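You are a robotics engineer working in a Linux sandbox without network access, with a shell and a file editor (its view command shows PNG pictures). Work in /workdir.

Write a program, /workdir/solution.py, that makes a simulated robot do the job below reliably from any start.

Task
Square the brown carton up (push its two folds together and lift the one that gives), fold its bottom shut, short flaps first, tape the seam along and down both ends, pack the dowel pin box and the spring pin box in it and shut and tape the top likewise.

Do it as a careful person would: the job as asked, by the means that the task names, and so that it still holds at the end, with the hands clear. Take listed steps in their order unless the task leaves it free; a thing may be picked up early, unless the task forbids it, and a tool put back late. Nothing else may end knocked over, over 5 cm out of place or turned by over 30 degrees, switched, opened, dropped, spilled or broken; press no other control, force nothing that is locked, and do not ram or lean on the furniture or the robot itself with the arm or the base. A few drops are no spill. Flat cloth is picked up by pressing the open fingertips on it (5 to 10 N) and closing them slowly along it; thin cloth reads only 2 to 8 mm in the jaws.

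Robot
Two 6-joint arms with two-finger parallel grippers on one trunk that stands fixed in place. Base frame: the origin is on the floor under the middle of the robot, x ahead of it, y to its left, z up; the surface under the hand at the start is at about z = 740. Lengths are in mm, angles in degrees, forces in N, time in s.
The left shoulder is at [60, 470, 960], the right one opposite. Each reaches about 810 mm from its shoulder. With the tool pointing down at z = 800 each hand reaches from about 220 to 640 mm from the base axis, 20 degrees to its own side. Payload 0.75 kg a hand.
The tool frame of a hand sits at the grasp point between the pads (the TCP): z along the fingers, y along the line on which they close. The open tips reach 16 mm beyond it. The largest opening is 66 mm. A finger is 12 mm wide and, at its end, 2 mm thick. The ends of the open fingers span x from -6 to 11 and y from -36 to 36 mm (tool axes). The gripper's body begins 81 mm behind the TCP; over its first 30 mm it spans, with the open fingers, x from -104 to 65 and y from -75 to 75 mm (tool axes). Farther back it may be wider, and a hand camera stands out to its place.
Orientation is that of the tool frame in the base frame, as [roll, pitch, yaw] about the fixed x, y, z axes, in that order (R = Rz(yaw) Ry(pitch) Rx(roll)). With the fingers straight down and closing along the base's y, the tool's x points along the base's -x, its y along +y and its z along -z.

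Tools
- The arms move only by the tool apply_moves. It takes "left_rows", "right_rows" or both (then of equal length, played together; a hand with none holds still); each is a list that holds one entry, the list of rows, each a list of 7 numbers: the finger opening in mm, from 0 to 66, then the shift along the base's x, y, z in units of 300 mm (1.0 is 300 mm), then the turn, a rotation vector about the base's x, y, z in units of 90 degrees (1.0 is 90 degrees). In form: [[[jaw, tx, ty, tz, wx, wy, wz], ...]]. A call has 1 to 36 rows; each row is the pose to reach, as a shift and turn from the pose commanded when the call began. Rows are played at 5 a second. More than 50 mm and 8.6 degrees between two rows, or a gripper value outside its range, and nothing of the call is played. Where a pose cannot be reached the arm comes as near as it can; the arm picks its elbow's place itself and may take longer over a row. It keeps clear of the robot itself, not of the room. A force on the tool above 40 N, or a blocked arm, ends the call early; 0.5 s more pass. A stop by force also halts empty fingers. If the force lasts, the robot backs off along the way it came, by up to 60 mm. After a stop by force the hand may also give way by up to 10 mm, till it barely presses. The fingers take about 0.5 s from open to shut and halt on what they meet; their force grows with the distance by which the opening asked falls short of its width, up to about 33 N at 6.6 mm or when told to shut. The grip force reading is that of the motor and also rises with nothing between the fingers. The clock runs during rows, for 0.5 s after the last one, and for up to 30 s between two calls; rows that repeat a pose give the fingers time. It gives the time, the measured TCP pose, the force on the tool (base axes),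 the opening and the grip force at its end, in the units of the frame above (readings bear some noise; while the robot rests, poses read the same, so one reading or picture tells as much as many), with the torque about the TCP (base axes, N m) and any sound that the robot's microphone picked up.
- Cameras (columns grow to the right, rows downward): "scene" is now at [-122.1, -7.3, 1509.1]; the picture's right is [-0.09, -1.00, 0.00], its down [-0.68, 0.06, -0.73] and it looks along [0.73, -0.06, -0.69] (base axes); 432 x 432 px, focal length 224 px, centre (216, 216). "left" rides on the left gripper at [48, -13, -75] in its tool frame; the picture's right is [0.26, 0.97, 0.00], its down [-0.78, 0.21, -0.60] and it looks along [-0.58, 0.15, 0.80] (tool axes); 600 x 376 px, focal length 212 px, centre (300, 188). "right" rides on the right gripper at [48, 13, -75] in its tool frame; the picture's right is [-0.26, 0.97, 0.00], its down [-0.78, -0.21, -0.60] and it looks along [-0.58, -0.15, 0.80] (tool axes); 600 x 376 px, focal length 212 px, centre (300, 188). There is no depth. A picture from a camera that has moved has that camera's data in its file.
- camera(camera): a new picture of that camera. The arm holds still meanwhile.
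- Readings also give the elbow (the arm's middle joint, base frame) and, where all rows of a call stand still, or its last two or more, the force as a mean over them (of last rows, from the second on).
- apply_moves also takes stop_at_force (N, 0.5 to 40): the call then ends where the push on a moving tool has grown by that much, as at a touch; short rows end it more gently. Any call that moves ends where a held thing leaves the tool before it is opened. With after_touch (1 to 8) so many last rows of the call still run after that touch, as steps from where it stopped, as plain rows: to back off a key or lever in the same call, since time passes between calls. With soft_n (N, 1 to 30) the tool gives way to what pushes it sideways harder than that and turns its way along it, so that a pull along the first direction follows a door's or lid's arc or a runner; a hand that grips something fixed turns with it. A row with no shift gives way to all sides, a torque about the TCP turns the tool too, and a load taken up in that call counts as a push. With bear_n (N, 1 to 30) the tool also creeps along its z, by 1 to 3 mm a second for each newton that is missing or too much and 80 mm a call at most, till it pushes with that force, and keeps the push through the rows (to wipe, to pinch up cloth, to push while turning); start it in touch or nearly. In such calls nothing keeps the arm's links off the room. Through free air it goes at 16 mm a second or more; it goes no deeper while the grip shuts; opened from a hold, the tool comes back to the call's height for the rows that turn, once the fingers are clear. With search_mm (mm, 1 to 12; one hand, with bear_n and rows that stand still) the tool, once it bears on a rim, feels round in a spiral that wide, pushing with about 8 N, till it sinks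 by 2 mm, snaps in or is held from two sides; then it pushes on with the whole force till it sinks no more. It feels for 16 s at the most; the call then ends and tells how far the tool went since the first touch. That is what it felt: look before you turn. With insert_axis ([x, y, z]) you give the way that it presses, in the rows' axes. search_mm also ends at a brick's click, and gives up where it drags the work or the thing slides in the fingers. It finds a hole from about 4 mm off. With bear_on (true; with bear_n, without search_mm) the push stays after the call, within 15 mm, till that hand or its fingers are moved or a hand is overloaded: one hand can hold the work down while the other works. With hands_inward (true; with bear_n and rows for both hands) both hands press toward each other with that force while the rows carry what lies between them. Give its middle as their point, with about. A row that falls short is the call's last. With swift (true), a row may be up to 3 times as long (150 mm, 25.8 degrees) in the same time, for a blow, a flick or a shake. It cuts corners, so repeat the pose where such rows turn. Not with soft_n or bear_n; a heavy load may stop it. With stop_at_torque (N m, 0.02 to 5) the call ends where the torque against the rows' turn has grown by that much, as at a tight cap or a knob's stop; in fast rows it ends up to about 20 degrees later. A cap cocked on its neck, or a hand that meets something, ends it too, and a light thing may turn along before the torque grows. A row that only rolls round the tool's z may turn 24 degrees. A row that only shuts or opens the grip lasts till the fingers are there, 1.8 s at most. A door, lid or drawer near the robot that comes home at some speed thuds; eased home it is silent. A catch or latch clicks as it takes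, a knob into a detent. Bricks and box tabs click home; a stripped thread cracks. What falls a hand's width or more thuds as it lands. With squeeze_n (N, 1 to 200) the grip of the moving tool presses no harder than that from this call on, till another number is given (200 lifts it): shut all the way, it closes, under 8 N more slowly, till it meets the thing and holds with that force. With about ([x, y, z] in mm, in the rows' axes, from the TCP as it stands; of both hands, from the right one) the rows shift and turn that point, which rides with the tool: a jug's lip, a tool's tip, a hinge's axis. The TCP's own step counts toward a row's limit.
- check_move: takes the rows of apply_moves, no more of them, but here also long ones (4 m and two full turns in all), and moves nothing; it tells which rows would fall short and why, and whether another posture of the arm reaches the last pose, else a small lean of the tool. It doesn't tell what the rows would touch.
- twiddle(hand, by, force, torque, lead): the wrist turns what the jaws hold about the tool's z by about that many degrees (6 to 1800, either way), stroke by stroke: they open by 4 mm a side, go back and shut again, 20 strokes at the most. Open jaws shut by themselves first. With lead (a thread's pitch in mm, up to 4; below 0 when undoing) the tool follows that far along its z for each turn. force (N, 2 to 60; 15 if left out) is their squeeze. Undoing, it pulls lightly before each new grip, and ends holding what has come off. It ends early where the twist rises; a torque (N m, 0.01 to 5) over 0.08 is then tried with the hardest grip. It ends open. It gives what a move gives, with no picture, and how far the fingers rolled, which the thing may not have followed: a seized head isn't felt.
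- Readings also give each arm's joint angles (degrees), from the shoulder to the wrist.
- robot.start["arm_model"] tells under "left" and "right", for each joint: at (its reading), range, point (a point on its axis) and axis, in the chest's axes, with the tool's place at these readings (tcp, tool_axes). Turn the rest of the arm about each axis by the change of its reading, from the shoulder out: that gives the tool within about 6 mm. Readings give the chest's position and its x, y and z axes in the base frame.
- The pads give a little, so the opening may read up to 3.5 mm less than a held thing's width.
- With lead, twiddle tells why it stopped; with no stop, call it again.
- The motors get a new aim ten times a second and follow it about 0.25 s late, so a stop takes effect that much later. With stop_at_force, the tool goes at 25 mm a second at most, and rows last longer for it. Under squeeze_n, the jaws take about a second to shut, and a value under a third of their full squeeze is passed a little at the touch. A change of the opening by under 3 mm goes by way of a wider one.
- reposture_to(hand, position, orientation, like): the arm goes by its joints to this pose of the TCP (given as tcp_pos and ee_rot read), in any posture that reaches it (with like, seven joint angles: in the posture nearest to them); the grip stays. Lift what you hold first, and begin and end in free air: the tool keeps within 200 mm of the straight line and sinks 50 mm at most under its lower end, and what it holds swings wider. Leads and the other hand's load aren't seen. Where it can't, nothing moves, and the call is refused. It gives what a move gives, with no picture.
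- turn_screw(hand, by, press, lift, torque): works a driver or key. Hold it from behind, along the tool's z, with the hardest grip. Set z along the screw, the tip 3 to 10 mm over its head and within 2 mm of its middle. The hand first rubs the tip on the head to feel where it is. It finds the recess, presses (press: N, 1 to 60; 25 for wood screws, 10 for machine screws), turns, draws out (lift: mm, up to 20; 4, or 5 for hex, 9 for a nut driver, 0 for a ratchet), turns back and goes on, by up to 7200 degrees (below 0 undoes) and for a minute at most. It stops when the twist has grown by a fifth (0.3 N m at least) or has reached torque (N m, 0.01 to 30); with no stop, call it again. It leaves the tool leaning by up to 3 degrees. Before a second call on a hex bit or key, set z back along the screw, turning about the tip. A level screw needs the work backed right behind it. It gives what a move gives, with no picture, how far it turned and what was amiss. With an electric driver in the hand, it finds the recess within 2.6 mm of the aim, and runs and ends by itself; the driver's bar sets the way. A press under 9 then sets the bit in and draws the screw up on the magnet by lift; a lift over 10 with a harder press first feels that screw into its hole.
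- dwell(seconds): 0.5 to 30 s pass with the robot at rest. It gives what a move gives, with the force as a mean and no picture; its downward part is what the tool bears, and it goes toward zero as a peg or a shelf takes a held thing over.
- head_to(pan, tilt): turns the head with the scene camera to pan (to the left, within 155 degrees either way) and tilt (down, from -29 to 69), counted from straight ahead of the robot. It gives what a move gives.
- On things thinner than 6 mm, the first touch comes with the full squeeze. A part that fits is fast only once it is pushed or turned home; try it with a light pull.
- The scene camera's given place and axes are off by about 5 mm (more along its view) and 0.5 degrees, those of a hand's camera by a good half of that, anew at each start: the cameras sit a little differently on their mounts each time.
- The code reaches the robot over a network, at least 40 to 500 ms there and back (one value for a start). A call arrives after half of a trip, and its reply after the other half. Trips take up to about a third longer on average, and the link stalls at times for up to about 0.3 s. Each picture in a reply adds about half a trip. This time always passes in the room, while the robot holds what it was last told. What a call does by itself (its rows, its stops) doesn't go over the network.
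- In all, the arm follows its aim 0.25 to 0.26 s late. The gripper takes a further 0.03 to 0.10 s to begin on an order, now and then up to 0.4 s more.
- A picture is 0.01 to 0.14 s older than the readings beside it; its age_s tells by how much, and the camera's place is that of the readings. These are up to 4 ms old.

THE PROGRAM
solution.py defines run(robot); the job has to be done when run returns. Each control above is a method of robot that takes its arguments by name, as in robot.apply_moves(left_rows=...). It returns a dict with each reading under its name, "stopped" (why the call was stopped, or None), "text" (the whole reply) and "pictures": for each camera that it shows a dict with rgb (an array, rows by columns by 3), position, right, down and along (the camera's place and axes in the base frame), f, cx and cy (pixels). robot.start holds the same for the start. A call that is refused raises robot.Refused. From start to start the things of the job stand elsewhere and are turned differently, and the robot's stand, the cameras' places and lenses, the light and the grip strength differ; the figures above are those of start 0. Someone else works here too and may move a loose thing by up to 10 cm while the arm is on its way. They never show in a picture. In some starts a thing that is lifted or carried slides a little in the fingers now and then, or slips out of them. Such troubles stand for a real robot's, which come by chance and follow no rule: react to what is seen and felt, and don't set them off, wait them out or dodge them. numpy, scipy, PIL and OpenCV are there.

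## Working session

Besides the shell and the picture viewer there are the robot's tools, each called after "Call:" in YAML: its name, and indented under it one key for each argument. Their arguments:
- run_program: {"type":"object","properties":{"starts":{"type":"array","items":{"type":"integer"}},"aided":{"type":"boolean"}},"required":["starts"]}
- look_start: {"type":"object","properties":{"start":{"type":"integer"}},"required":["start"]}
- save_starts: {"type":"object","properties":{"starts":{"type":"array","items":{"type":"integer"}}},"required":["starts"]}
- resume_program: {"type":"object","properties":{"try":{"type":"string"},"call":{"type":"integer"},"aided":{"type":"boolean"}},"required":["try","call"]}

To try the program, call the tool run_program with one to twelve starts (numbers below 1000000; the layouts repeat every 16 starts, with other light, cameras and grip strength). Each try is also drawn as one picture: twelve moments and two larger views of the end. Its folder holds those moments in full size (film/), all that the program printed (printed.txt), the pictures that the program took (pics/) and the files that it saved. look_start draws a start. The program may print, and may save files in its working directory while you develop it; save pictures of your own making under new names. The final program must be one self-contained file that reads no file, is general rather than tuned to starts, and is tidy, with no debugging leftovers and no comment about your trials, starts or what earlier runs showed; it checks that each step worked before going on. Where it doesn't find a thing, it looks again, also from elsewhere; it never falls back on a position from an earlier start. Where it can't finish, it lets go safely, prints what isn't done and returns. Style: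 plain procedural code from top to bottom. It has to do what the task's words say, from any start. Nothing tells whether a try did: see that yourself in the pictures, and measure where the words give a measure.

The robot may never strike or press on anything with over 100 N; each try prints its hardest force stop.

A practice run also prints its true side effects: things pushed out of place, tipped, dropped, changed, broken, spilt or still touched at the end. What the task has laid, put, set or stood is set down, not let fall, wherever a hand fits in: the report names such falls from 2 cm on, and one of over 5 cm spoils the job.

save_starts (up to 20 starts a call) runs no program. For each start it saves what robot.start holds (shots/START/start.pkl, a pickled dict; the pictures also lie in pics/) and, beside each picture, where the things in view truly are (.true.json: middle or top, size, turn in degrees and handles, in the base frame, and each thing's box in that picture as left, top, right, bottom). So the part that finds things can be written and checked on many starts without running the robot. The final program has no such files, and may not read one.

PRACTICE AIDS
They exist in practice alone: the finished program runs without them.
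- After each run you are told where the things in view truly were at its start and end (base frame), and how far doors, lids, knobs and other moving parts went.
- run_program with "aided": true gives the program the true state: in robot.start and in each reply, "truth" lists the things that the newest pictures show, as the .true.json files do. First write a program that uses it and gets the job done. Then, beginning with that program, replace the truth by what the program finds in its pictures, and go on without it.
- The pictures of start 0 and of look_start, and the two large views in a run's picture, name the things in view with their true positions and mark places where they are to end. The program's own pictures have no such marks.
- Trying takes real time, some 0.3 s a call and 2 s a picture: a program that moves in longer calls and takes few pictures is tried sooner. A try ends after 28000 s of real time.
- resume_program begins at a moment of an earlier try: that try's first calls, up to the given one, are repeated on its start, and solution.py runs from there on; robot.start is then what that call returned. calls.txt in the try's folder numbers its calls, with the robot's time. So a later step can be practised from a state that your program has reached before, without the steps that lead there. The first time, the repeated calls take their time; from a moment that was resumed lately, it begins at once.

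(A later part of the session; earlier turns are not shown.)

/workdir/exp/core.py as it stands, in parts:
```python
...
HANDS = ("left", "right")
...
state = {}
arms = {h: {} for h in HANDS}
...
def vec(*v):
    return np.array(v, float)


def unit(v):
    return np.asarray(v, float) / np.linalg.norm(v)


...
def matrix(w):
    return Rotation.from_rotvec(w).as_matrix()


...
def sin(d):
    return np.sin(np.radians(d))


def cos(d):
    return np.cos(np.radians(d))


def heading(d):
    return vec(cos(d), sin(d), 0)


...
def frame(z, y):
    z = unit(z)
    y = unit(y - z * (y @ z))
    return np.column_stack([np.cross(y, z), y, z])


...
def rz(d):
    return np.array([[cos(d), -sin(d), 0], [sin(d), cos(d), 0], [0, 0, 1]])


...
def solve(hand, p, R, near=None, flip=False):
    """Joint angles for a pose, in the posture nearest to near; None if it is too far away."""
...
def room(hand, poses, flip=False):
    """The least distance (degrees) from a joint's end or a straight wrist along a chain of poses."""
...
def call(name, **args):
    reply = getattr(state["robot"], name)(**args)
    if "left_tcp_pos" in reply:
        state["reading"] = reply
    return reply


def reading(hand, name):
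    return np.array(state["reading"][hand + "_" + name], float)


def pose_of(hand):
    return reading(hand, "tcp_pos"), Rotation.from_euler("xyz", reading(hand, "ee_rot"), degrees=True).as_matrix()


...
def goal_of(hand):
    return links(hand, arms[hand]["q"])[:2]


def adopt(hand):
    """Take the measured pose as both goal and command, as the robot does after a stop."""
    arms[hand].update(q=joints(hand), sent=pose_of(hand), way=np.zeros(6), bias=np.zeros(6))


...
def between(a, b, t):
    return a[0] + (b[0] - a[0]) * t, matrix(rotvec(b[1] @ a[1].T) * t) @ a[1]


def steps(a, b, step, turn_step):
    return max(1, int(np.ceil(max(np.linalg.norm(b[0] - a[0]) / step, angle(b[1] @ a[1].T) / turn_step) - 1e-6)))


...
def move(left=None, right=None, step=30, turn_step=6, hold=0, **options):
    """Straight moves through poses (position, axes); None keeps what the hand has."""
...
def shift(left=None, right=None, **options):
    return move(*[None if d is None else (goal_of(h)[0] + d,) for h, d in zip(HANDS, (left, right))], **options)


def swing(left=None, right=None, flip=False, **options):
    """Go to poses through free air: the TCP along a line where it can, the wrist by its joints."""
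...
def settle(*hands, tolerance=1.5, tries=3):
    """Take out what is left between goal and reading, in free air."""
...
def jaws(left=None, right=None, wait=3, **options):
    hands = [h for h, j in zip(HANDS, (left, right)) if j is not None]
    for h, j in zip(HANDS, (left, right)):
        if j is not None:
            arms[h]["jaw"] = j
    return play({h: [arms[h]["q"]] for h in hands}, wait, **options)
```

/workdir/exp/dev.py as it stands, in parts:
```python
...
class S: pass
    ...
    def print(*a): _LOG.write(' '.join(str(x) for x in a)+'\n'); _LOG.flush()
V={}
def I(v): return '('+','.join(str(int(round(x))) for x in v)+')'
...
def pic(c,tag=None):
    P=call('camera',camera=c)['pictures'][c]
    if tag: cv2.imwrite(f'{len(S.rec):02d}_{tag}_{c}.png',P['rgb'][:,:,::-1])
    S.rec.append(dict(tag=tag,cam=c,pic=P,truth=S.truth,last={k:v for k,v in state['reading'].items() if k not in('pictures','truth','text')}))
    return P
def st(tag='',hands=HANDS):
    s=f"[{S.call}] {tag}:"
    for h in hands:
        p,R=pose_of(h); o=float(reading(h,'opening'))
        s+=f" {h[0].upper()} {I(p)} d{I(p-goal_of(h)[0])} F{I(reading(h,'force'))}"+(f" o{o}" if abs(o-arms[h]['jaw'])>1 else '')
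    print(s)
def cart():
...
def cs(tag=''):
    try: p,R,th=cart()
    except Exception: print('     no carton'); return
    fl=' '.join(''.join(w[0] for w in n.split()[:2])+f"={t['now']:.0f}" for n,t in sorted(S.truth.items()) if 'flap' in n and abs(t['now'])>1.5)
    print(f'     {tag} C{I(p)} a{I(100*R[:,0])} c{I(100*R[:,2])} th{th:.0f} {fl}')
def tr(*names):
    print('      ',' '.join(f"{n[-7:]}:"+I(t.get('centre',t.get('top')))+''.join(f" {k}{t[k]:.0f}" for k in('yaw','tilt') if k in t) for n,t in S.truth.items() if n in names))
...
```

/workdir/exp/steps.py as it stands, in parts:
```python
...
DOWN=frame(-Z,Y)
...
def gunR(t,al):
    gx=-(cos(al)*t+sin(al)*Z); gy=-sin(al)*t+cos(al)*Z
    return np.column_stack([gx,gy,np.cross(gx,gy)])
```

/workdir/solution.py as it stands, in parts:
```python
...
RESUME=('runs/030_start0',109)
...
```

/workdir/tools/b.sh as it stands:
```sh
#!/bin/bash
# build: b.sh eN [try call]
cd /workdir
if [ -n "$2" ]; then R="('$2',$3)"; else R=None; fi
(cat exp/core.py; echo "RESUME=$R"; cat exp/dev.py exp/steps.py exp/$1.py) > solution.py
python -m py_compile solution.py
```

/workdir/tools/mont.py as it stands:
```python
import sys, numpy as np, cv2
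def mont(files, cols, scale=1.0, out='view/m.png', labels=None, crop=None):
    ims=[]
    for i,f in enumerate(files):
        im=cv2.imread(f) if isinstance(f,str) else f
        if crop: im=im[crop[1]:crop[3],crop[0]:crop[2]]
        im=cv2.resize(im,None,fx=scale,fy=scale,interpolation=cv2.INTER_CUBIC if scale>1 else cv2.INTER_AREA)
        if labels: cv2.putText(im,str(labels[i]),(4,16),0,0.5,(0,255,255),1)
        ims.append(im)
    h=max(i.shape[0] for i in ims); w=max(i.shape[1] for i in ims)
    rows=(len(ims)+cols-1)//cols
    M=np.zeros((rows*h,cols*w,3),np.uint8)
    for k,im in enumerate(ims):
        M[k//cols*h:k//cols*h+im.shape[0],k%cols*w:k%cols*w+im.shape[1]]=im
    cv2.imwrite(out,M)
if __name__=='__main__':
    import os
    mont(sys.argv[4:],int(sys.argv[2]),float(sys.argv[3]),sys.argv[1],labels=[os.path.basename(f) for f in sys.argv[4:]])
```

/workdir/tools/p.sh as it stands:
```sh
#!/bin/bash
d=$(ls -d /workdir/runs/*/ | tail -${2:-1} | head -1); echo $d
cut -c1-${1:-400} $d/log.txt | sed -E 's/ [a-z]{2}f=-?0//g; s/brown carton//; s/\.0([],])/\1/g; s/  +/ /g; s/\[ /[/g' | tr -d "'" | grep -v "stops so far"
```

```bash
cd /workdir; cat > exp/e15.py <<'E'
def main():
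    shift(vec(0,30,110),vec(0,-30,110))
    swing((vec(360,250,1000),rz(180)@DOWN),(vec(350,-280,1050),DOWN))
    call('head_to',pan=15,tilt=52); cs()
    c,Rc,th=cart(); V['c']=c; V['t']=unit(Rc[:,0]*[1,1,0])
    g=S.truth['red tape gun']; G=rz(g['yaw']-2); H=np.array(g['handles'][0],float)
    Tg=frame(-Z,-Y); pg=vec(50,0,-7); R=G@Tg; p=H+G@pg
    arms['left']['jaw']=50
    move((p+40*Z,R)); settle('left'); move((p,R),step=10); settle('left'); st('at',['left'])
    jaws(0,wait=5); st('grip',['left']); print(reading('left','grip_force')); tr('red tape gun'); pic('left','grip')
    move((p+120*Z,),step=10,hold=3); st('lift',['left']); tr('red tape gun'); print(S.truth.get('red tape gun'))
    pic('scene','lift')
    t=V['t']; l=np.cross(Z,t); ro=vec(233,-26,0)-pg; top=vec(c[0],c[1],914)
    def GP(s,z,al,lat=0):
        G=gunR(t,al); return top+s*t+z*Z+lat*l-G@ro,G@Tg
    move((p+270*Z,),step=15)
    swing(GP(-150,60,80,120),flip=True); st('swing',['left']); print(reading('left','joint angles'),I(arms['left']['q'])); tr('red tape gun'); print(S.truth.get('red tape gun'))
    pic('scene','up')
    d=unit(-Z*cos(35)+l*sin(35)); RR=max((frame(d,s*t) for s in(1,-1)),key=lambda M:M[2,0])
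    tip=top+30*t
    print(room('right',[(tip-16*d+k*Z,RR) for k in(70,0)]))
    arms['right']['jaw']=0
    swing(None,(tip-16*d+75*Z,RR)); settle('right'); pic('right','above'); cs()
    for z in(40,20,5,-5):
        move(None,(tip-16*d+z*Z,RR),step=6); st('hold',['right']); cs()
    pic('right','hold'); pic('scene','hold')
E
tools/b.sh e15 runs/033_start0 118
```

```text
(no output)
```

Call:
resume_program:
  try: "runs/033_start0"
  call: 118
  aided: true

```text
start 0: the program ran to its end; ended at 218 s after 26 calls; force stops 0; side effects: tape gun is still touched; pin carton back bottom is still touched; picture: runs/034_start0/film.png
truly, at the start (base frame, mm): dowel pin box middle [597.0, 88.0, 757.0], turned 96.0 degrees; brown carton inside top [357.0, -32.0, 813.0], turned -101.0 degrees; spring pin box middle [580.0, -133.0, 757.0], turned 153.0 degrees; brown carton back wall middle [374.0, -177.0, 751.0], turned to 178.0 degrees (shut 90.0, open 0.0); brown carton back top flap middle [459.0, -194.0, 751.0], turned to 0.0 degrees (shut 90.0, open 0.0); brown carton back bottom flap middle [289.0, -161.0, 751.0], turned to 0.0 degrees (shut 90.0, open 0.0); red tape gun middle [415.0, 239.0, 769.0], turned 2.0 degrees; brown carton left bottom flap middle [326.0, 5.0, 748.0], turned to 0.0 degrees (shut 90.0, open 0.0); brown carton left wall middle [407.0, -10.0, 748.0], turned to 2.0 degrees (shut 90.0, open 0.0); brown carton front bottom flap middle [316.0, -24.0, 742.0], turned to 0.0 degrees (shut 90.0, open 0.0); brown carton front top flap middle [486.0, -56.0, 742.0], turned to 0.0 degrees (shut 90.0, open 0.0); brown carton left top flap middle [487.0, -26.0, 748.0], turned to 0.0 degrees (shut 90.0, open 0.0)
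truly, at the end (base frame, mm): brown carton middle [300.0, -12.0, 861.0], turned -130.0 degrees; dowel pin box middle [597.0, 88.0, 757.0], turned 96.0 degrees; spring pin box middle [586.0, -135.0, 757.0], turned 154.0 degrees; brown carton left bottom flap middle [396.0, -7.0, 909.0], turned to 89.2 degrees (shut 90.0, open 0.0); brown carton front bottom flap middle [320.0, -28.0, 936.0], turned to 47.7 degrees (shut 90.0, open 0.0); brown carton back bottom flap middle [381.0, -83.0, 915.0], turned to 84.6 degrees (shut 90.0, open 0.0); red tape gun middle [184.0, -116.0, 1100.0], turned -38.0 degrees; brown carton right bottom flap middle [313.0, -110.0, 909.0], turned to 89.4 degrees (shut 90.0, open 0.0); brown carton left wall middle [419.0, 20.0, 861.0], turned to 88.6 degrees (shut 90.0, open 0.0); brown carton back wall middle [409.0, -106.0, 861.0], turned to 91.4 degrees (shut 90.0, open 0.0); brown carton left top flap middle [419.0, 20.0, 779.0], turned to 0.0 degrees (shut 90.0, open 0.0); brown carton front top flap middle [300.0, -12.0, 775.0], turned to 0.7 degrees (shut 90.0, open 0.0); brown carton right top flap middle [289.0, -137.0, 779.0], turned to 0.2 degrees (shut 90.0, open 0.0)
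truly, parts that move: brown carton back wall turns from 90 (shut) to 0 (open) degrees: 178 at the start, 91 to 178 on the way, 91.4 at the end; brown carton back top flap turns from 90 (shut) to 0 (open) degrees: 0 at the start, 0 to 0.7 on the way, 0.7 at the end; brown carton back bottom flap turns from 90 (shut) to 0 (open) degrees: 0 at the start, 0 to 84.6 on the way, 84.6 at the end; brown carton left bottom flap turns from 90 (shut) to 0 (open) degrees: 0 at the start, 0 to 89.2 on the way, 89.2 at the end; brown carton left wall turns from 90 (shut) to 0 (open) degrees: 2 at the start, 2 to 88.9 on the way, 88.6 at the end; brown carton front bottom flap turns from 90 (shut) to 0 (open) degrees: 0 at the start, 0 to 48.2 on the way, 47.7 at the end; brown carton front top flap turns from 90 (shut) to 0 (open) degrees: 0 at the start, 0 to 0.8 on the way, 0.7 at the end; brown carton left top flap turns from 90 (shut) to 0 (open) degrees: 0 at the start, 0 to 0 on the way, 0 at the end
```

```bash
cd /workdir; tools/p.sh; python tools/mont.py view/a.png 3 1.1 $(ls -d runs/*/ | tail -1)0*.png
```

```text
/workdir/runs/034_start0/
 C(342,-50,861) a(61,79,0) c(0,0,-100) th89 bb=50 fb=48 lb=87 rb=89
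[126] at: L (373,220,763) d(0,0,1) F(-9,7,2)
[127] grip: L (374,220,762) d(1,1,1) F(-6,5,2) o22.3
33.0
 ape gun:(416,237,769) yaw5 tilt0
[129] lift: L (375,218,872) d(2,-2,-10) F(0,0,-12) o22.1
 ape gun:(421,232,856) yaw0 tilt31
{name: red tape gun, centre: [421, 232, 856], size: [307, 125, 58], yaw: 0, tilt: 31, foot_top_z: [750, 961], handles: [[341, 214, 904]]}
[132] swing: L (171,-88,1146) d(6,7,-13) F(2,14,-6) o22.0
[96.8 19.6 0. 85.3 82.1 -62.9 -65.8] (97,19,84,83,-60,-65)
 ape gun:(185,-115,1100) yaw-38 tilt136
{name: red tape gun, centre: [185, -115, 1100], size: [307, 125, 58], yaw: -38, tilt: 136, foot_top_z: [966, 1233], handles: [[141, -58, 1162]]}
25.437329468656124
 C(342,-50,861) a(61,79,0) c(0,0,-100) th89 bb=50 fb=48 lb=87 rb=89
[139] hold: R (368,-32,968) d(0,0,1) F(13,11,3)
 C(342,-50,861) a(61,79,0) c(0,0,-100) th89 bb=50 fb=48 lb=87 rb=89
[140] hold: R (367,-30,953) d(0,1,5) F(3,3,7)
 C(349,-54,862) a(62,78,0) c(-1,0,-100) th89 bb=64 fb=48 lb=87 rb=89
[141] hold: R (367,-31,938) d(-1,0,5) F(4,3,7)
 C(353,-58,861) a(64,77,0) c(0,0,-100) th89 bb=77 fb=48 lb=88 rb=89
[142] hold: R (367,-31,928) d(-1,1,6) F(3,3,8)
 C(354,-59,861) a(64,77,0) c(0,0,-100) th89 bb=84 fb=48 lb=89 rb=89
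```

View /workdir/view/a.png

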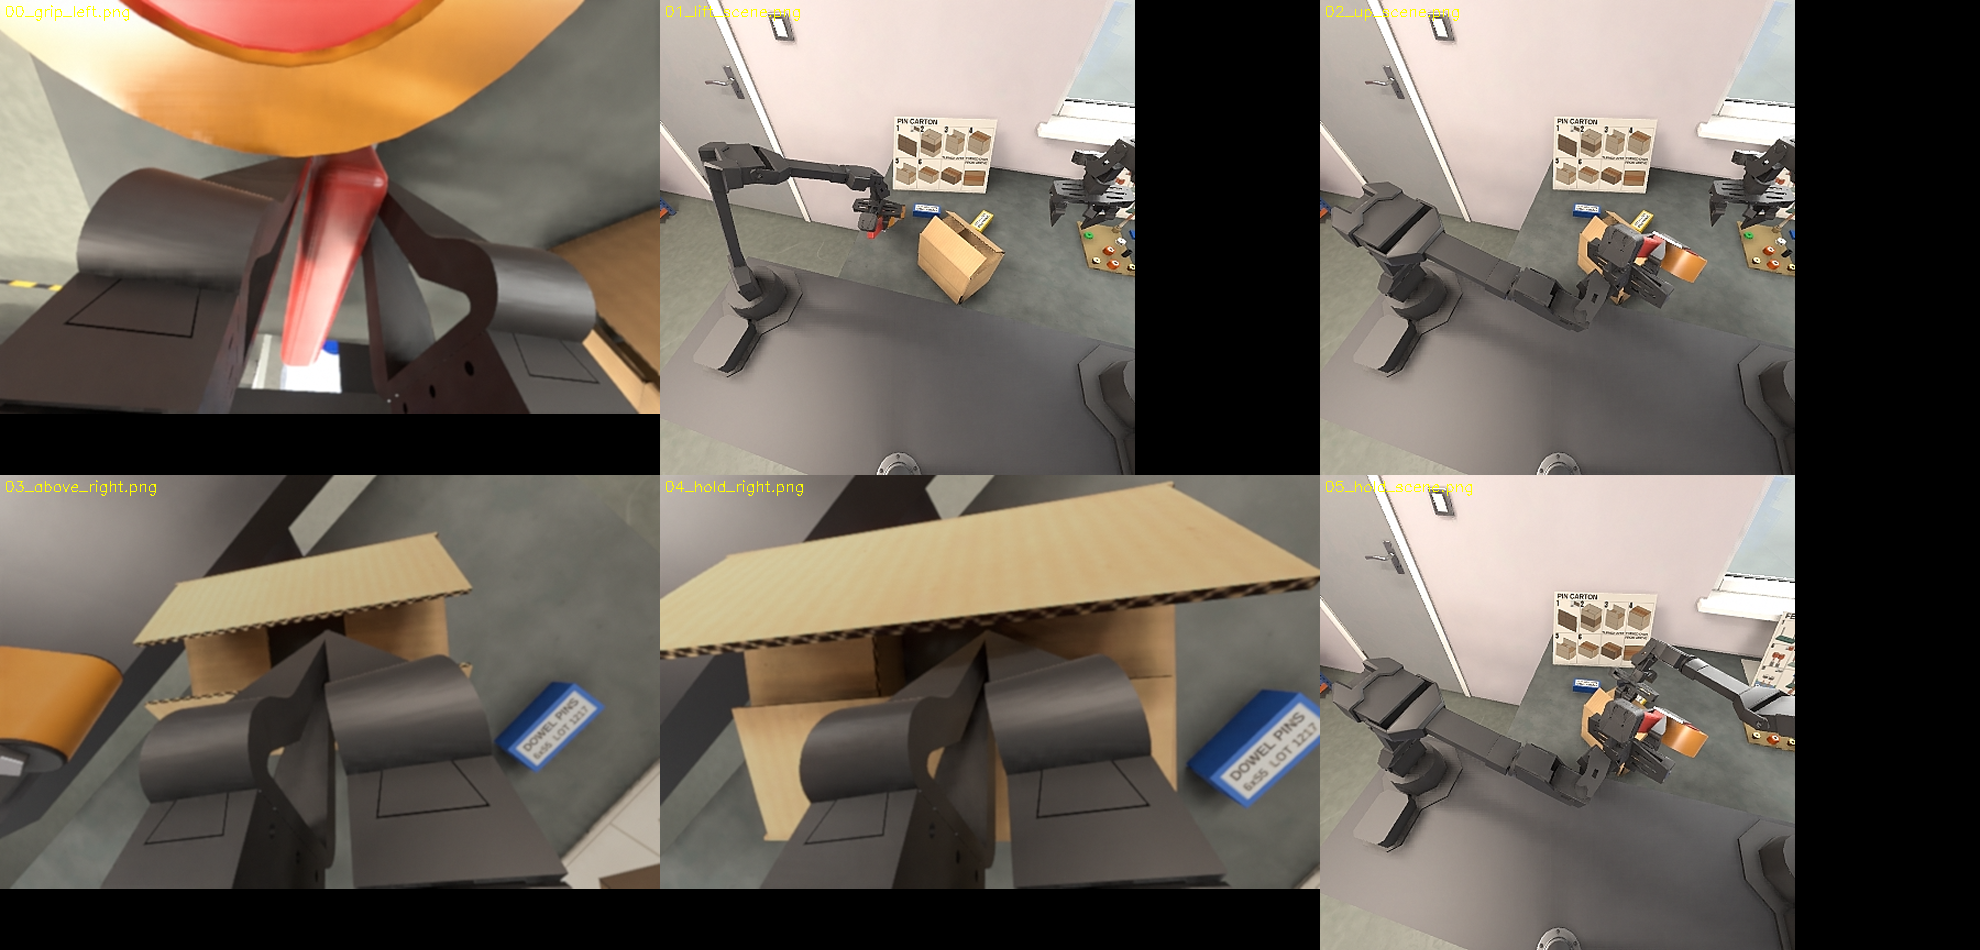

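```bash
cd /workdir
cat > tools/t3.py <<'E'
__name__='x'
exec(open('/workdir/tools/t1.py').read())
def path(c,top,psi,be,sg,a0=82,a1=45):
    t=heading(psi); Tg=frame(vec(sin(be),0,-cos(be)),sg*Y); ro=vec(233,-26,0)-vec(50,0,-7); out=[]
    for s,z,al in ((-135,-45,a0),(-115,-45,a0),(-115,10,a0-3),(0,10,(a0+a1)/2),(115,10,a1),(115,-50,a1),(125,-60,70)):
        G=gunR(t,al); out.append((vec(c[0],c[1],top+z)+s*t-G@ro,G@Tg))
    return [between(a,b,k) for a,b in zip(out,out[1:]) for k in (0,.33,.66,1)]
C=((350,-120),(350,-60),(350,0),(330,-120),(330,-60),(330,0)); print(C)
for be,sg in ((36,1),(46,-1),(36,-1)):
  print('beta',be,sg)
  for psi in (10,20,30,40,50,60):
    s=f'{psi:3d} '
    for c in C:
        best=(-999,)
        for flip in (0,1):
            PP=[path(c,top,psi,be,sg) for top in (915,848)]
            best=max(best,(min(room('left',P,flip) for P in PP),sg,flip))
        d=max(np.linalg.norm(p-200*R[:,2]-[60,470,960]) for P in PP for p,R in P)
        s+=f' | {best[0]:4.0f} {best[2]} {d:4.0f}'
    print(s)
for be,sg in ((36,1),(46,-1)):
  for top in (915,848):
    print(be,sg,top); P=path((345,-50),top,40,be,sg); q=None
    for k,(p,R) in enumerate(P):
        q=solve('left',p,R,q,False)
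        if k%4==0 or k==len(P)-1: print('   ',p,q)
E
python tools/t3.py
```

```text
((350, -120), (350, -60), (350, 0), (330, -120), (330, -60), (330, 0))
beta 36 1
 10  |  -99 1  713 |  -99 1  682 |  -99 1  656 |  -99 1  697 |  -99 1  666 |  -99 1  639
 20  |  -99 1  657 |  -99 1  628 |    3 1  604 |  -99 1  641 |  -99 1  611 |   -4 1  586
 30  |  -49 0  600 |  -62 0  572 |  -72 0  550 |  -52 0  584 |  -64 0  555 |  -75 0  532
 40  |  -57 0  601 |  -66 0  550 |  -74 0  500 |  -61 0  598 |  -70 0  546 |  -77 0  496
 50  |  -99 1  626 |  -77 0  573 |  -81 0  522 |  -99 0  623 |  -81 0  569 |  -85 0  518
 60  |  -99 1  658 | -102 0  602 | -102 0  547 |  -99 1  655 |  -70 0  599 |  -71 0  544
beta 46 -1
 10  |  -99 1  746 |  -99 1  715 |  -99 1  689 |  -99 1  730 |  -99 1  699 |  -99 1  672
 20  |  -99 1  691 |  -99 1  662 |  -99 1  637 |  -99 1  675 |  -99 1  645 |  -99 1  620
 30  |  -99 1  633 |  -99 1  606 |   21 0  584 |  -99 1  617 |   20 0  589 |   21 0  566
 40  |  -99 1  630 |   28 0  579 |   26 0  530 |  -99 1  625 |   28 0  574 |   26 0  525
 50  |  -99 1  650 |   11 0  599 |   21 0  549 |  -99 1  647 |   15 0  595 |   19 0  545
 60  |  -99 1  678 |  -99 1  623 |   11 0  571 |  -99 1  675 |  -99 0  620 |   10 0  566
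beta 36 -1
 10  |  -99 1  713 |  -99 1  682 |  -99 1  656 |  -99 1  697 |  -99 1  666 |  -99 1  639
 20  |  -99 1  657 |  -99 1  628 |    3 0  604 |  -99 1  641 |  -99 1  611 |    3 0  586
 30  |    9 0  600 |   12 0  572 |    6 0  550 |   20 0  584 |   13 0  555 |    7 0  532
 40  |    7 0  601 |   14 0  550 |   11 0  500 |   12 0  598 |   12 0  546 |   10 0  496
 50  |  -99 1  626 |    6 0  573 |    7 0  522 |  -99 0  623 |    4 0  569 |    6 0  518
 60  |  -99 1  658 |   -8 0  602 |   -1 0  547 |  -99 1  655 |  -33 0  599 |  -40 0  544
36 1 915
    [ 246. -142. 1055.] [  79.   27.   69.  -32.   37. -129.]
    [ 261. -129. 1055.] [  77.   25.   72.  -31.   35. -131.]
    [ 269. -123. 1110.] [  75.   23.   65.  -22.   41. -140.]
    [ 394.  -18. 1100.] [  51.   14.   83.   30.   30. -184.]
    [ 523.   90. 1073.] [  26.   23.   77.   67.   51. -213.]
    [ 523.   90. 1013.] [  26.   27.   84.   75.   47. -225.]
    [ 474.   50. 1036.] [  38.   17.   88.   48.   29. -215.]
36 1 848
    [ 246. -142.  988.] [  79.   30.   77.  -43.   28. -117.]
    [ 261. -129.  988.] [  77.   28.   80.  -43.   25. -118.]
    [ 269. -123. 1043.] [  75.   24.   76.  -29.   30. -131.]
    [ 394.  -18. 1033.] [  51.   16.   92.   45.   21. -201.]
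    [ 523.   90. 1006.] [  26.   27.   85.   76.   47. -227.]
    [523.  90. 946.] [  26.   32.   89.   84.   46. -239.]
    [474.  50. 969.] [  38.   22.   95.   67.   23. -236.]
46 -1 915
    [ 246. -142. 1055.] [ 77.  31.  57. -17.  50.  36.]
    [ 261. -129. 1055.] [ 75.  29.  61. -16.  48.  34.]
    [ 269. -123. 1110.] [ 73.  28.  51. -10.  57.  30.]
    [ 394.  -18. 1100.] [49. 18. 72. 27. 47. -1.]
    [ 523.   90. 1073.] [ 25.  29.  65.  58.  64. -23.]
    [ 523.   90. 1013.] [ 25.  31.  73.  62.  59. -33.]
    [ 474.   50. 1036.] [ 38.  21.  78.  34.  43. -21.]
46 -1 848
    [ 246. -142.  988.] [ 77.  32.  68. -21.  39.  42.]
    [ 261. -129.  988.] [ 75.  30.  71. -20.  37.  40.]
    [ 269. -123. 1043.] [ 73.  27.  66. -13.  43.  34.]
    [ 394.  -18. 1033.] [ 49.  19.  82.  34.  36. -10.]
    [ 523.   90. 1006.] [ 25.  31.  74.  63.  58. -34.]
    [523.  90. 946.] [ 25.  35.  79.  69.  54. -44.]
    [474.  50. 969.] [ 38.  24.  86.  43.  35. -32.]
```

```bash
cd /workdir; cat >> exp/steps.py <<'E'
def gun_true():
    g=S.truth.get('red tape gun')
    if not g or 'handles' not in g: return None
    C=np.array(g['centre'],float); H=np.array(g['handles'][0],float); gy=-pose_of('left')[1][:,1]
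    gx=unit(C-H-16.7*gy); G0=np.column_stack([gx,unit(gy-gx*(gx@gy)),unit(np.cross(gx,gy))])
    f=lambda w:(lambda G:np.r_[G@vec(93.6,16.7,0)-(C-H),(np.degrees(np.arccos(G[2,2]))-g['tilt'])*2,5*(G[:,1]-gy)])(matrix(w)@G0)
    G=matrix(least_squares(f,np.zeros(3)).x)@G0
    return H+G@vec(233,-26,0),G
def gs(tag=''):
    r=gun_true(); p,R=pose_of('left'); s=f"[{S.call}] {tag} Ld{I(p-goal_of('left')[0])} F{I(reading('left','force'))} o{reading('left','opening')}"
    if r:
        ro,G=r; t=V['t']; l=np.cross(Z,t); c=V['c']
        try: c=cart()[0]
        except Exception: pass
        d=ro-c; s+=f" roller s{d@t:.0f} l{d@l:.0f} z{d[2]-52.3:.0f} al{np.degrees(np.arctan2(-G[2,0],-G[:,0]@t)):.0f} gz{I(np.degrees([G[:,2]@t,G[2,2]]))} inhand{I(R.T@(ro-p))}"
    print(s)
def calib():
    ro,G=gun_true(); p,R=goal_of('left'); V['ro']=G.T@(ro-p); V['Tg']=G.T@R
def GP(s,z,al,lat=0):
    t=V['t']; G=gunR(t,al); return V['c']+s*t+(z+52.3)*Z+lat*np.cross(Z,t)-G@V['ro'],G@V['Tg']
def bar(s,lat,z,L=58,sg=1):
    t=V['t']; l=np.cross(Z,t); d=unit(-Z*cos(L)+l*sin(L))
    return V['c']+s*t+lat*l+(z+52.3)*Z-16*d,frame(d,sg*np.cross(d,t))
E
cat > exp/e16.py <<'E'
def main():
    pic('scene'); gs('start'); calib(); print(V['ro'],V['Tg'])
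    print([room('right',[bar(35,35,70,58,s),bar(35,15,0,58,s)]) for s in(1,-1)],bar(35,0,0)[1][:,0])
    V['sg']=sg=max((1,-1),key=lambda s:room('right',[bar(35,35,70,58,s),bar(35,15,0,58,s)]))
    arms['right']['jaw']=0
    swing(None,bar(35,35,75,58,sg)); settle('right'); pic('right','above'); cs()
    for lat,z in((35,50),(30,30),(22,15),(15,0),(15,-6)):
        move(None,bar(35,lat,z,58,sg),step=6); st('hold',['right']); cs()
    pic('right','hold')
    call('reposture_to',hand='left',position=GP(-140,20,76,20)[0].tolist(),orientation=Rotation.from_matrix(GP(-140,20,76,20)[1]).as_euler('xyz',degrees=True).tolist(),like=np.insert(solve('left',*GP(-140,20,76,20)),2,0).tolist())
    adopt('left'); arms['left']['sent']=GP(-140,20,76,20); gs('near'); print(reading('left','joint angles'))
    move(GP(-140,-20,78)); gs('near'); calib(); move(GP(-135,-40,80)); gs('near'); calib()
    pic('right','near'); pic('scene','near'); pic('left','near')
E
tools/b.sh e16 runs/034_start0 133
```

```text
(no output)
```

Call:
resume_program:
  try: "runs/034_start0"
  call: 133
  aided: true

```text
start 0: the program ran to its end; ended at 220 s after 12 calls; force stops 0; side effects: pin carton front bottom is still touched; tape gun is still touched; pin carton back bottom is still touched; picture: runs/035_start0/film.png
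truly, at the start (base frame, mm): dowel pin box middle [597.0, 88.0, 757.0], turned 96.0 degrees; brown carton inside top [357.0, -32.0, 813.0], turned -101.0 degrees; spring pin box middle [580.0, -133.0, 757.0], turned 153.0 degrees; brown carton back wall middle [374.0, -177.0, 751.0], turned to 178.0 degrees (shut 90.0, open 0.0); brown carton back top flap middle [459.0, -194.0, 751.0], turned to 0.0 degrees (shut 90.0, open 0.0); brown carton back bottom flap middle [289.0, -161.0, 751.0], turned to 0.0 degrees (shut 90.0, open 0.0); red tape gun middle [415.0, 239.0, 769.0], turned 2.0 degrees; brown carton left bottom flap middle [326.0, 5.0, 748.0], turned to 0.0 degrees (shut 90.0, open 0.0); brown carton left wall middle [407.0, -10.0, 748.0], turned to 2.0 degrees (shut 90.0, open 0.0); brown carton front bottom flap middle [316.0, -24.0, 742.0], turned to 0.0 degrees (shut 90.0, open 0.0); brown carton front top flap middle [486.0, -56.0, 742.0], turned to 0.0 degrees (shut 90.0, open 0.0); brown carton left top flap middle [487.0, -26.0, 748.0], turned to 0.0 degrees (shut 90.0, open 0.0)
truly, at the end (base frame, mm): brown carton middle [288.0, -7.0, 861.0], turned -127.0 degrees; dowel pin box middle [597.0, 88.0, 757.0], turned 96.0 degrees; brown carton inside top [345.0, -50.0, 906.0], turned -127.0 degrees; spring pin box middle [586.0, -135.0, 757.0], turned 154.0 degrees; brown carton front bottom flap middle [317.0, -29.0, 912.0], turned to 90.0 degrees (shut 90.0, open 0.0); brown carton left bottom flap middle [384.0, 2.0, 908.0], turned to 89.7 degrees (shut 90.0, open 0.0); brown carton back bottom flap middle [373.0, -74.0, 914.0], turned to 86.5 degrees (shut 90.0, open 0.0); red tape gun middle [184.0, -116.0, 1099.0], turned -38.0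 degrees; brown carton left wall middle [406.0, 30.0, 861.0], turned to 89.1 degrees (shut 90.0, open 0.0); brown carton right bottom flap middle [305.0, -104.0, 908.0], turned to 89.7 degrees (shut 90.0, open 0.0); brown carton back wall middle [402.0, -95.0, 861.0], turned to 90.9 degrees (shut 90.0, open 0.0); brown carton right wall middle [283.0, -133.0, 861.0], turned to 89.1 degrees (shut 90.0, open 0.0); brown carton left top flap middle [406.0, 30.0, 779.0], turned to 0.0 degrees (shut 90.0, open 0.0); brown carton front top flap middle [288.0, -7.0, 775.0], turned to -0.6 degrees (shut 90.0, open 0.0); brown carton back top flap middle [399.0, -94.0, 775.0], turned to 4.4 degrees (shut 90.0, open 0.0); brown carton right top flap middle [283.0, -132.0, 779.0], turned to 0.2 degrees (shut 90.0, open 0.0)
truly, parts that move: brown carton back wall turns from 90 (shut) to 0 (open) degrees: 178 at the start, 90.8 to 178 on the way, 90.9 at the end; brown carton back top flap turns from 90 (shut) to 0 (open) degrees: 0 at the start, 0 to 4.4 on the way, 4.4 at the end; brown carton back bottom flap turns from 90 (shut) to 0 (open) degrees: 0 at the start, 0 to 86.5 on the way, 86.5 at the end; brown carton left bottom flap turns from 90 (shut) to 0 (open) degrees: 0 at the start, 0 to 89.7 on the way, 89.7 at the end; brown carton left wall turns from 90 (shut) to 0 (open) degrees: 2 at the start, 2 to 89.2 on the way, 89.1 at the end; brown carton front bottom flap turns from 90 (shut) to 0 (open) degrees: 0 at the start, 0 to 90 on the way, 90 at the end; brown carton front top flap turns from 90 (shut) to 0 (open) degrees: 0 at the start, -0.6 to 1.1 on the way, -0.6 at the end; brown carton left top flap turns from 90 (shut) to 0 (open) degrees: 0 at the start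, 0 to 0 on the way, 0 at the end
```

```bash
cd /workdir; tools/p.sh; python tools/mont.py view/a.png 3 1.1 $(ls -d runs/*/ | tail -1)0*.png
```

```text
/workdir/runs/035_start0/
[134] start Ld(6,7,-14) F(3,14,-6) o21.8 roller s-107 l-12 z85 al89 gz(-9,-41) inhand(143,41,126)
[200.5 -44. 24.5] [[0.7 0.1 0.7]
 [0. -1. 0.1]
 [0.7 -0. -0.7]]
[np.float64(3.701995663713916), np.float64(18.2036884535516)] [0.6 0.8 0. ]
 C(342,-50,861) a(61,79,0) c(0,0,-100) th89 bb=50 fb=48 lb=87 rb=89
[140] hold: R (345,-10,974) d(-2,-1,2) F(6,3,6)
 C(342,-50,861) a(61,79,0) c(0,0,-100) th89 bb=50 fb=48 lb=87 rb=89
[141] hold: R (348,-11,961) d(-2,0,9) F(-2,-1,8)
 C(341,-48,861) a(60,80,0) c(0,0,-100) th89 bb=57 fb=60 lb=88 rb=89
[142] hold: R (352,-16,946) d(-4,0,9) F(0,3,8)
 C(343,-50,861) a(60,80,0) c(0,0,-100) th89 bb=72 bt=3 fb=73 lb=89 rb=89
[143] hold: R (356,-19,935) d(-6,2,13) F(4,4,11)
 C(344,-51,861) a(60,80,0) c(0,0,-100) th89 bb=82 bt=4 fb=84 lb=89 rb=89
[144] hold: R (357,-19,930) d(-5,2,14) F(4,4,11)
 C(345,-51,861) a(60,80,0) c(0,0,-100) th89 bb=86 bt=4 fb=90 lb=90 rb=90
tation=Rotation.from_matrix(GP(-140,20,76,20)[1]).as_euler(xyz,degrees=True).tolist(),like=np.insert(solve(left,*GP(-140,20,76,20)),2,0).tolist())
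 ~~~~~~~~~^^^^^^^^^^^^^^^^^^^^^^^^^^^^^^^^^^^^^^
 raise IndexError(f"index {obj} is out of bounds for axis {axis} "
 f"with size {N}")
IndexError: index 2 is out of bounds for axis 0 with size 1
```

View /workdir/view/a.png

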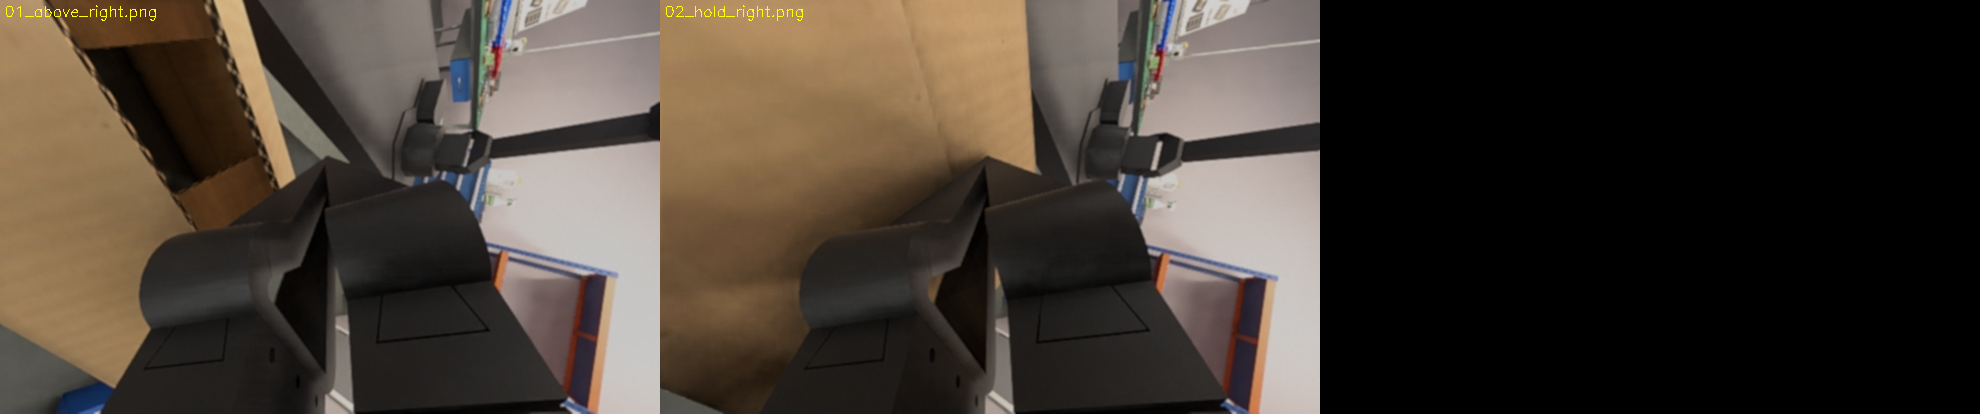

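```bash
cd /workdir; cat > tools/ctx.py <<'E'
import sys
__name__='offline'
exec(open('/workdir/exp/core.py').read()); RESUME=None
exec(open('/workdir/exp/dev.py').read()); exec(open('/workdir/exp/steps.py').read())
def load(run,call=None):
    h=pickle.load(open(f'/workdir/runs/{run}/state.pkl','rb')); k=call or max(h)
    for x in HANDS: arms[x].update(h[k][0][x])
    V.update(h[k][1]); return k
E
python - <<'E'
exec(open('tools/ctx.py').read()); print(load('035_start0'))
for s,z,al in((-140,20,76),(-130,10,65),(-125,-20,70),(-125,-40,75),(-113,-40,80),(-113,10,70),(-60,10,70),(113,10,45),(113,-50,45)):
    p,R=GP(s,z,al); print(s,z,al,I(p),round(np.linalg.norm(p-200*R[:,2]-[60,470,960])),solve('left',p,R))
E
```

```text
145
-140 20 76 (280,-171,1139) 622 None
-130 10 65 (310,-132,1124) 572 [67.3 29.5 49.6  0.9 49.1 39.9]
-125 -20 70 (302,-142,1097) 573 [69.6 32.1 49.1 -5.  49.6 41.9]
-125 -40 75 (291,-156,1079) 582 [ 72.3  36.7  43.7 -10.8  53.5  43.8]
-113 -40 80 (287,-161,1079) 593 [ 73.9  41.2  34.8 -14.5  60.9  42.7]
-113 10 70 (309,-133,1127) 582 [68.4 32.1 43.4 -3.6 55.3 39.9]
-60 10 70 (341,-91,1127) 561 [63.  24.7 55.7  1.6 50.3 33.3]
113 10 45 (498,113,1096) 495 [ 24.3  16.8  81.6  63.4  54.3 -20.9]
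113 -50 45 (498,113,1036) 471 [ 24.3  19.6  89.3  70.9  50.3 -33. ]
```

```bash
cd /workdir; cat > exp/e17.py <<'E'
def main():
    shift(vec(0,40,30))
    swing(GP(-150,60,55,20)); gs('near'); print(reading('left','joint angles'),I(arms['left']['q'])); calib()
    move(GP(-140,0,62)); gs('near'); calib(); move(GP(-128,-35,72)); gs('near'); calib()
    pic('scene','near'); pic('left','near')
    for s in (-120,-114,-108,-102):
        move(GP(s,-35,75),step=6); gs('press'); cs()
    pic('scene','press')
    for s,z,al in ((-104,-20,74),(-104,-5,72),(-108,8,70),(-100,8,68),(-80,4,66),(-50,2,64),(-20,2,62)):
        move(GP(s,z,al),step=6); gs(f'{s},{z}'); cs()
    pic('scene','top'); pic('right','top')
E
tools/b.sh e17 runs/035_start0 145
```

```text
(no output)
```

Call:
resume_program:
  try: "runs/035_start0"
  call: 145
  aided: true

```text
start 0: the program ran to its end; ended at 243 s after 20 calls; force stops 0; side effects: pin carton front bottom is still touched; tape gun is still touched; picture: runs/036_start0/film.png
truly, at the start (base frame, mm): dowel pin box middle [597.0, 88.0, 757.0], turned 96.0 degrees; brown carton inside top [357.0, -32.0, 813.0], turned -101.0 degrees; spring pin box middle [580.0, -133.0, 757.0], turned 153.0 degrees; brown carton back wall middle [374.0, -177.0, 751.0], turned to 178.0 degrees (shut 90.0, open 0.0); brown carton back top flap middle [459.0, -194.0, 751.0], turned to 0.0 degrees (shut 90.0, open 0.0); brown carton back bottom flap middle [289.0, -161.0, 751.0], turned to 0.0 degrees (shut 90.0, open 0.0); red tape gun middle [415.0, 239.0, 769.0], turned 2.0 degrees; brown carton left bottom flap middle [326.0, 5.0, 748.0], turned to 0.0 degrees (shut 90.0, open 0.0); brown carton left wall middle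 [407.0, -10.0, 748.0], turned to 2.0 degrees (shut 90.0, open 0.0); brown carton front bottom flap middle [316.0, -24.0, 742.0], turned to 0.0 degrees (shut 90.0, open 0.0); brown carton front top flap middle [486.0, -56.0, 742.0], turned to 0.0 degrees (shut 90.0, open 0.0); brown carton left top flap middle [487.0, -26.0, 748.0], turned to 0.0 degrees (shut 90.0, open 0.0)
truly, at the end (base frame, mm): brown carton middle [288.0, -6.0, 861.0], turned -127.0 degrees; dowel pin box middle [597.0, 88.0, 757.0], turned 96.0 degrees; brown carton inside top [345.0, -50.0, 906.0], turned -127.0 degrees; spring pin box middle [586.0, -135.0, 757.0], turned 154.0 degrees; brown carton front bottom flap middle [316.0, -28.0, 912.0], turned to 90.3 degrees (shut 90.0, open 0.0); brown carton back bottom flap middle [373.0, -73.0, 913.0], turned to 88.9 degrees (shut 90.0, open 0.0); red tape gun middle [336.0, -56.0, 1075.0], turned -123.0 degrees; brown carton right bottom flap middle [305.0, -103.0, 908.0], turned to 90.0 degrees (shut 90.0, open 0.0); brown carton back wall middle [401.0, -94.0, 861.0], turned to 90.9 degrees (shut 90.0, open 0.0); brown carton right wall middle [283.0, -132.0, 861.0], turned to 89.1 degrees (shut 90.0, open 0.0); brown carton left top flap middle [406.0, 31.0, 779.0], turned to 0.0 degrees (shut 90.0, open 0.0); brown carton front top flap middle [288.0, -6.0, 775.0], turned to -0.0 degrees (shut 90.0, open 0.0); brown carton back top flap middle [399.0, -93.0, 775.0], turned to 3.3 degrees (shut 90.0, open 0.0); brown carton right top flap middle [283.0, -132.0, 779.0], turned to 0.2 degrees (shut 90.0, open 0.0)
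truly, parts that move: brown carton back wall turns from 90 (shut) to 0 (open) degrees: 178 at the start, 90.8 to 178 on the way, 90.9 at the end; brown carton back top flap turns from 90 (shut) to 0 (open) degrees: 0 at the start, 0 to 4.2 on the way, 3.3 at the end; brown carton back bottom flap turns from 90 (shut) to 0 (open) degrees: 0 at the start, 0 to 88.9 on the way, 88.9 at the end; brown carton left bottom flap turns from 90 (shut) to 0 (open) degrees: 0 at the start, 0 to 90 on the way, 90 at the end; brown carton left wall turns from 90 (shut) to 0 (open) degrees: 2 at the start, 2 to 2 on the way, 2 at the end; brown carton front bottom flap turns from 90 (shut) to 0 (open) degrees: 0 at the start, 0 to 90.3 on the way, 90.3 at the end; brown carton front top flap turns from 90 (shut) to 0 (open) degrees: 0 at the start, -0.7 to 1.1 on the way, -0 at the end; brown carton left top flap turns from 90 (shut) to 0 (open) degrees: 0 at the start, 0 to 0 on the way, 0 at the end
```

```bash
cd /workdir; tools/p.sh; python tools/mont.py view/a.png 3 1.3 $(ls -d runs/*/ | tail -1)0*.png
```

```text
/workdir/runs/036_start0/
[147] near Ld(6,-8,-12) F(-8,18,-13) o21.7 roller s-187 l-6 z86 al47 gz(1,-4) inhand(136,15,131)
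[64.8 22.8 0. 59.2 11.1 40.2 37.4] (65,21,58,11,44,38)
[148] near Ld(3,-11,-9) F(-6,17,-10) o21.7 roller s-149 l5 z3 al62 gz(1,0) inhand(138,14,131)
[149] near Ld(-1,-11,-12) F(-7,21,-12) o21.7 roller s-133 l10 z-37 al72 gz(1,1) inhand(140,15,129)
[152] press Ld(-2,-12,-11) F(-7,22,-11) o21.7 roller s-124 l3 z-34 al75 gz(-1,0) inhand(141,14,130)
 C(344,-51,861) a(60,80,0) c(0,0,-100) th89 bb=87 bt=4 fb=90 rb=90
[153] press Ld(-5,-15,-19) F(6,-29,2) o21.7 roller s-123 l4 z-42 al75 gz(0,0) inhand(139,14,131)
 C(344,-51,861) a(60,80,0) c(0,0,-100) th89 bb=87 bt=4 fb=90 rb=90
[154] press Ld(-8,-17,-17) F(4,-29,1) o21.7 roller s-122 l6 z-40 al74 gz(1,0) inhand(140,14,131)
 C(344,-51,861) a(60,80,0) c(0,0,-100) th89 bb=87 bt=4 fb=90 rb=90
[155] press Ld(-11,-18,-16) F(5,-30,0) o21.7 roller s-124 l6 z-38 al72 gz(0,0) inhand(139,11,132)
 C(345,-51,861) a(60,80,0) c(0,0,-100) th89 bb=87 bt=4 fb=90 rb=90
[157] -104,-20 Ld(-9,-17,-16) F(-2,-4,-12) o21.7 roller s-124 l6 z-23 al71 gz(0,0) inhand(139,10,132)
 C(345,-51,861) a(60,80,0) c(0,0,-100) th89 bb=87 bt=4 fb=90 rb=90
[158] -104,-5 Ld(-8,-18,-15) F(-2,-7,-10) o21.7 roller s-124 l5 z-6 al69 gz(0,0) inhand(139,10,131)
 C(345,-51,861) a(60,80,0) c(0,0,-100) th89 bb=87 bt=4 fb=90 rb=90
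[159] -108,8 Ld(-2,-14,-11) F(2,-12,-4) o21.7 roller s-117 l-0 z10 al68 gz(1,-1) inhand(138,11,132)
 C(345,-51,861) a(60,80,0) c(0,0,-100) th89 bb=87 bt=4 fb=90 rb=90
 note [heard: rip]
[160] -100,8 Ld(-6,-17,-12) F(5,-25,4) o21.7 roller s-115 l3 z10 al66 gz(-1,0) inhand(138,13,131)
 C(345,-51,861) a(60,80,0) c(0,0,-100) th89 bb=87 bt=4 fb=90 rb=90
[161] -80,4 Ld(-5,-15,-1) F(6,-17,6) o22.4 roller s-104 l0 z21 al60 gz(-1,-1) inhand(139,3,132)
 C(345,-51,861) a(60,80,0) c(0,0,-100) th89 bb=87 bt=4 fb=90 rb=90
 note [heard: rip]
[162] -50,2 Ld(2,-9,1) F(8,-16,6) o22.1 roller s-60 l-2 z20 al59 gz(-2,0) inhand(140,3,129)
 C(345,-51,861) a(60,80,0) c(0,0,-100) th89 bb=89 bt=4 fb=90 rb=90
 note [heard: rip]
[163] -20,2 Ld(-14,-22,1) F(2,-24,4) o22.1 roller s-50 l-2 z22 al57 gz(-1,-2) inhand(135,7,133)
 C(344,-50,861) a(60,80,0) c(0,0,-100) th89 bb=89 bt=3 fb=90 rb=90
```

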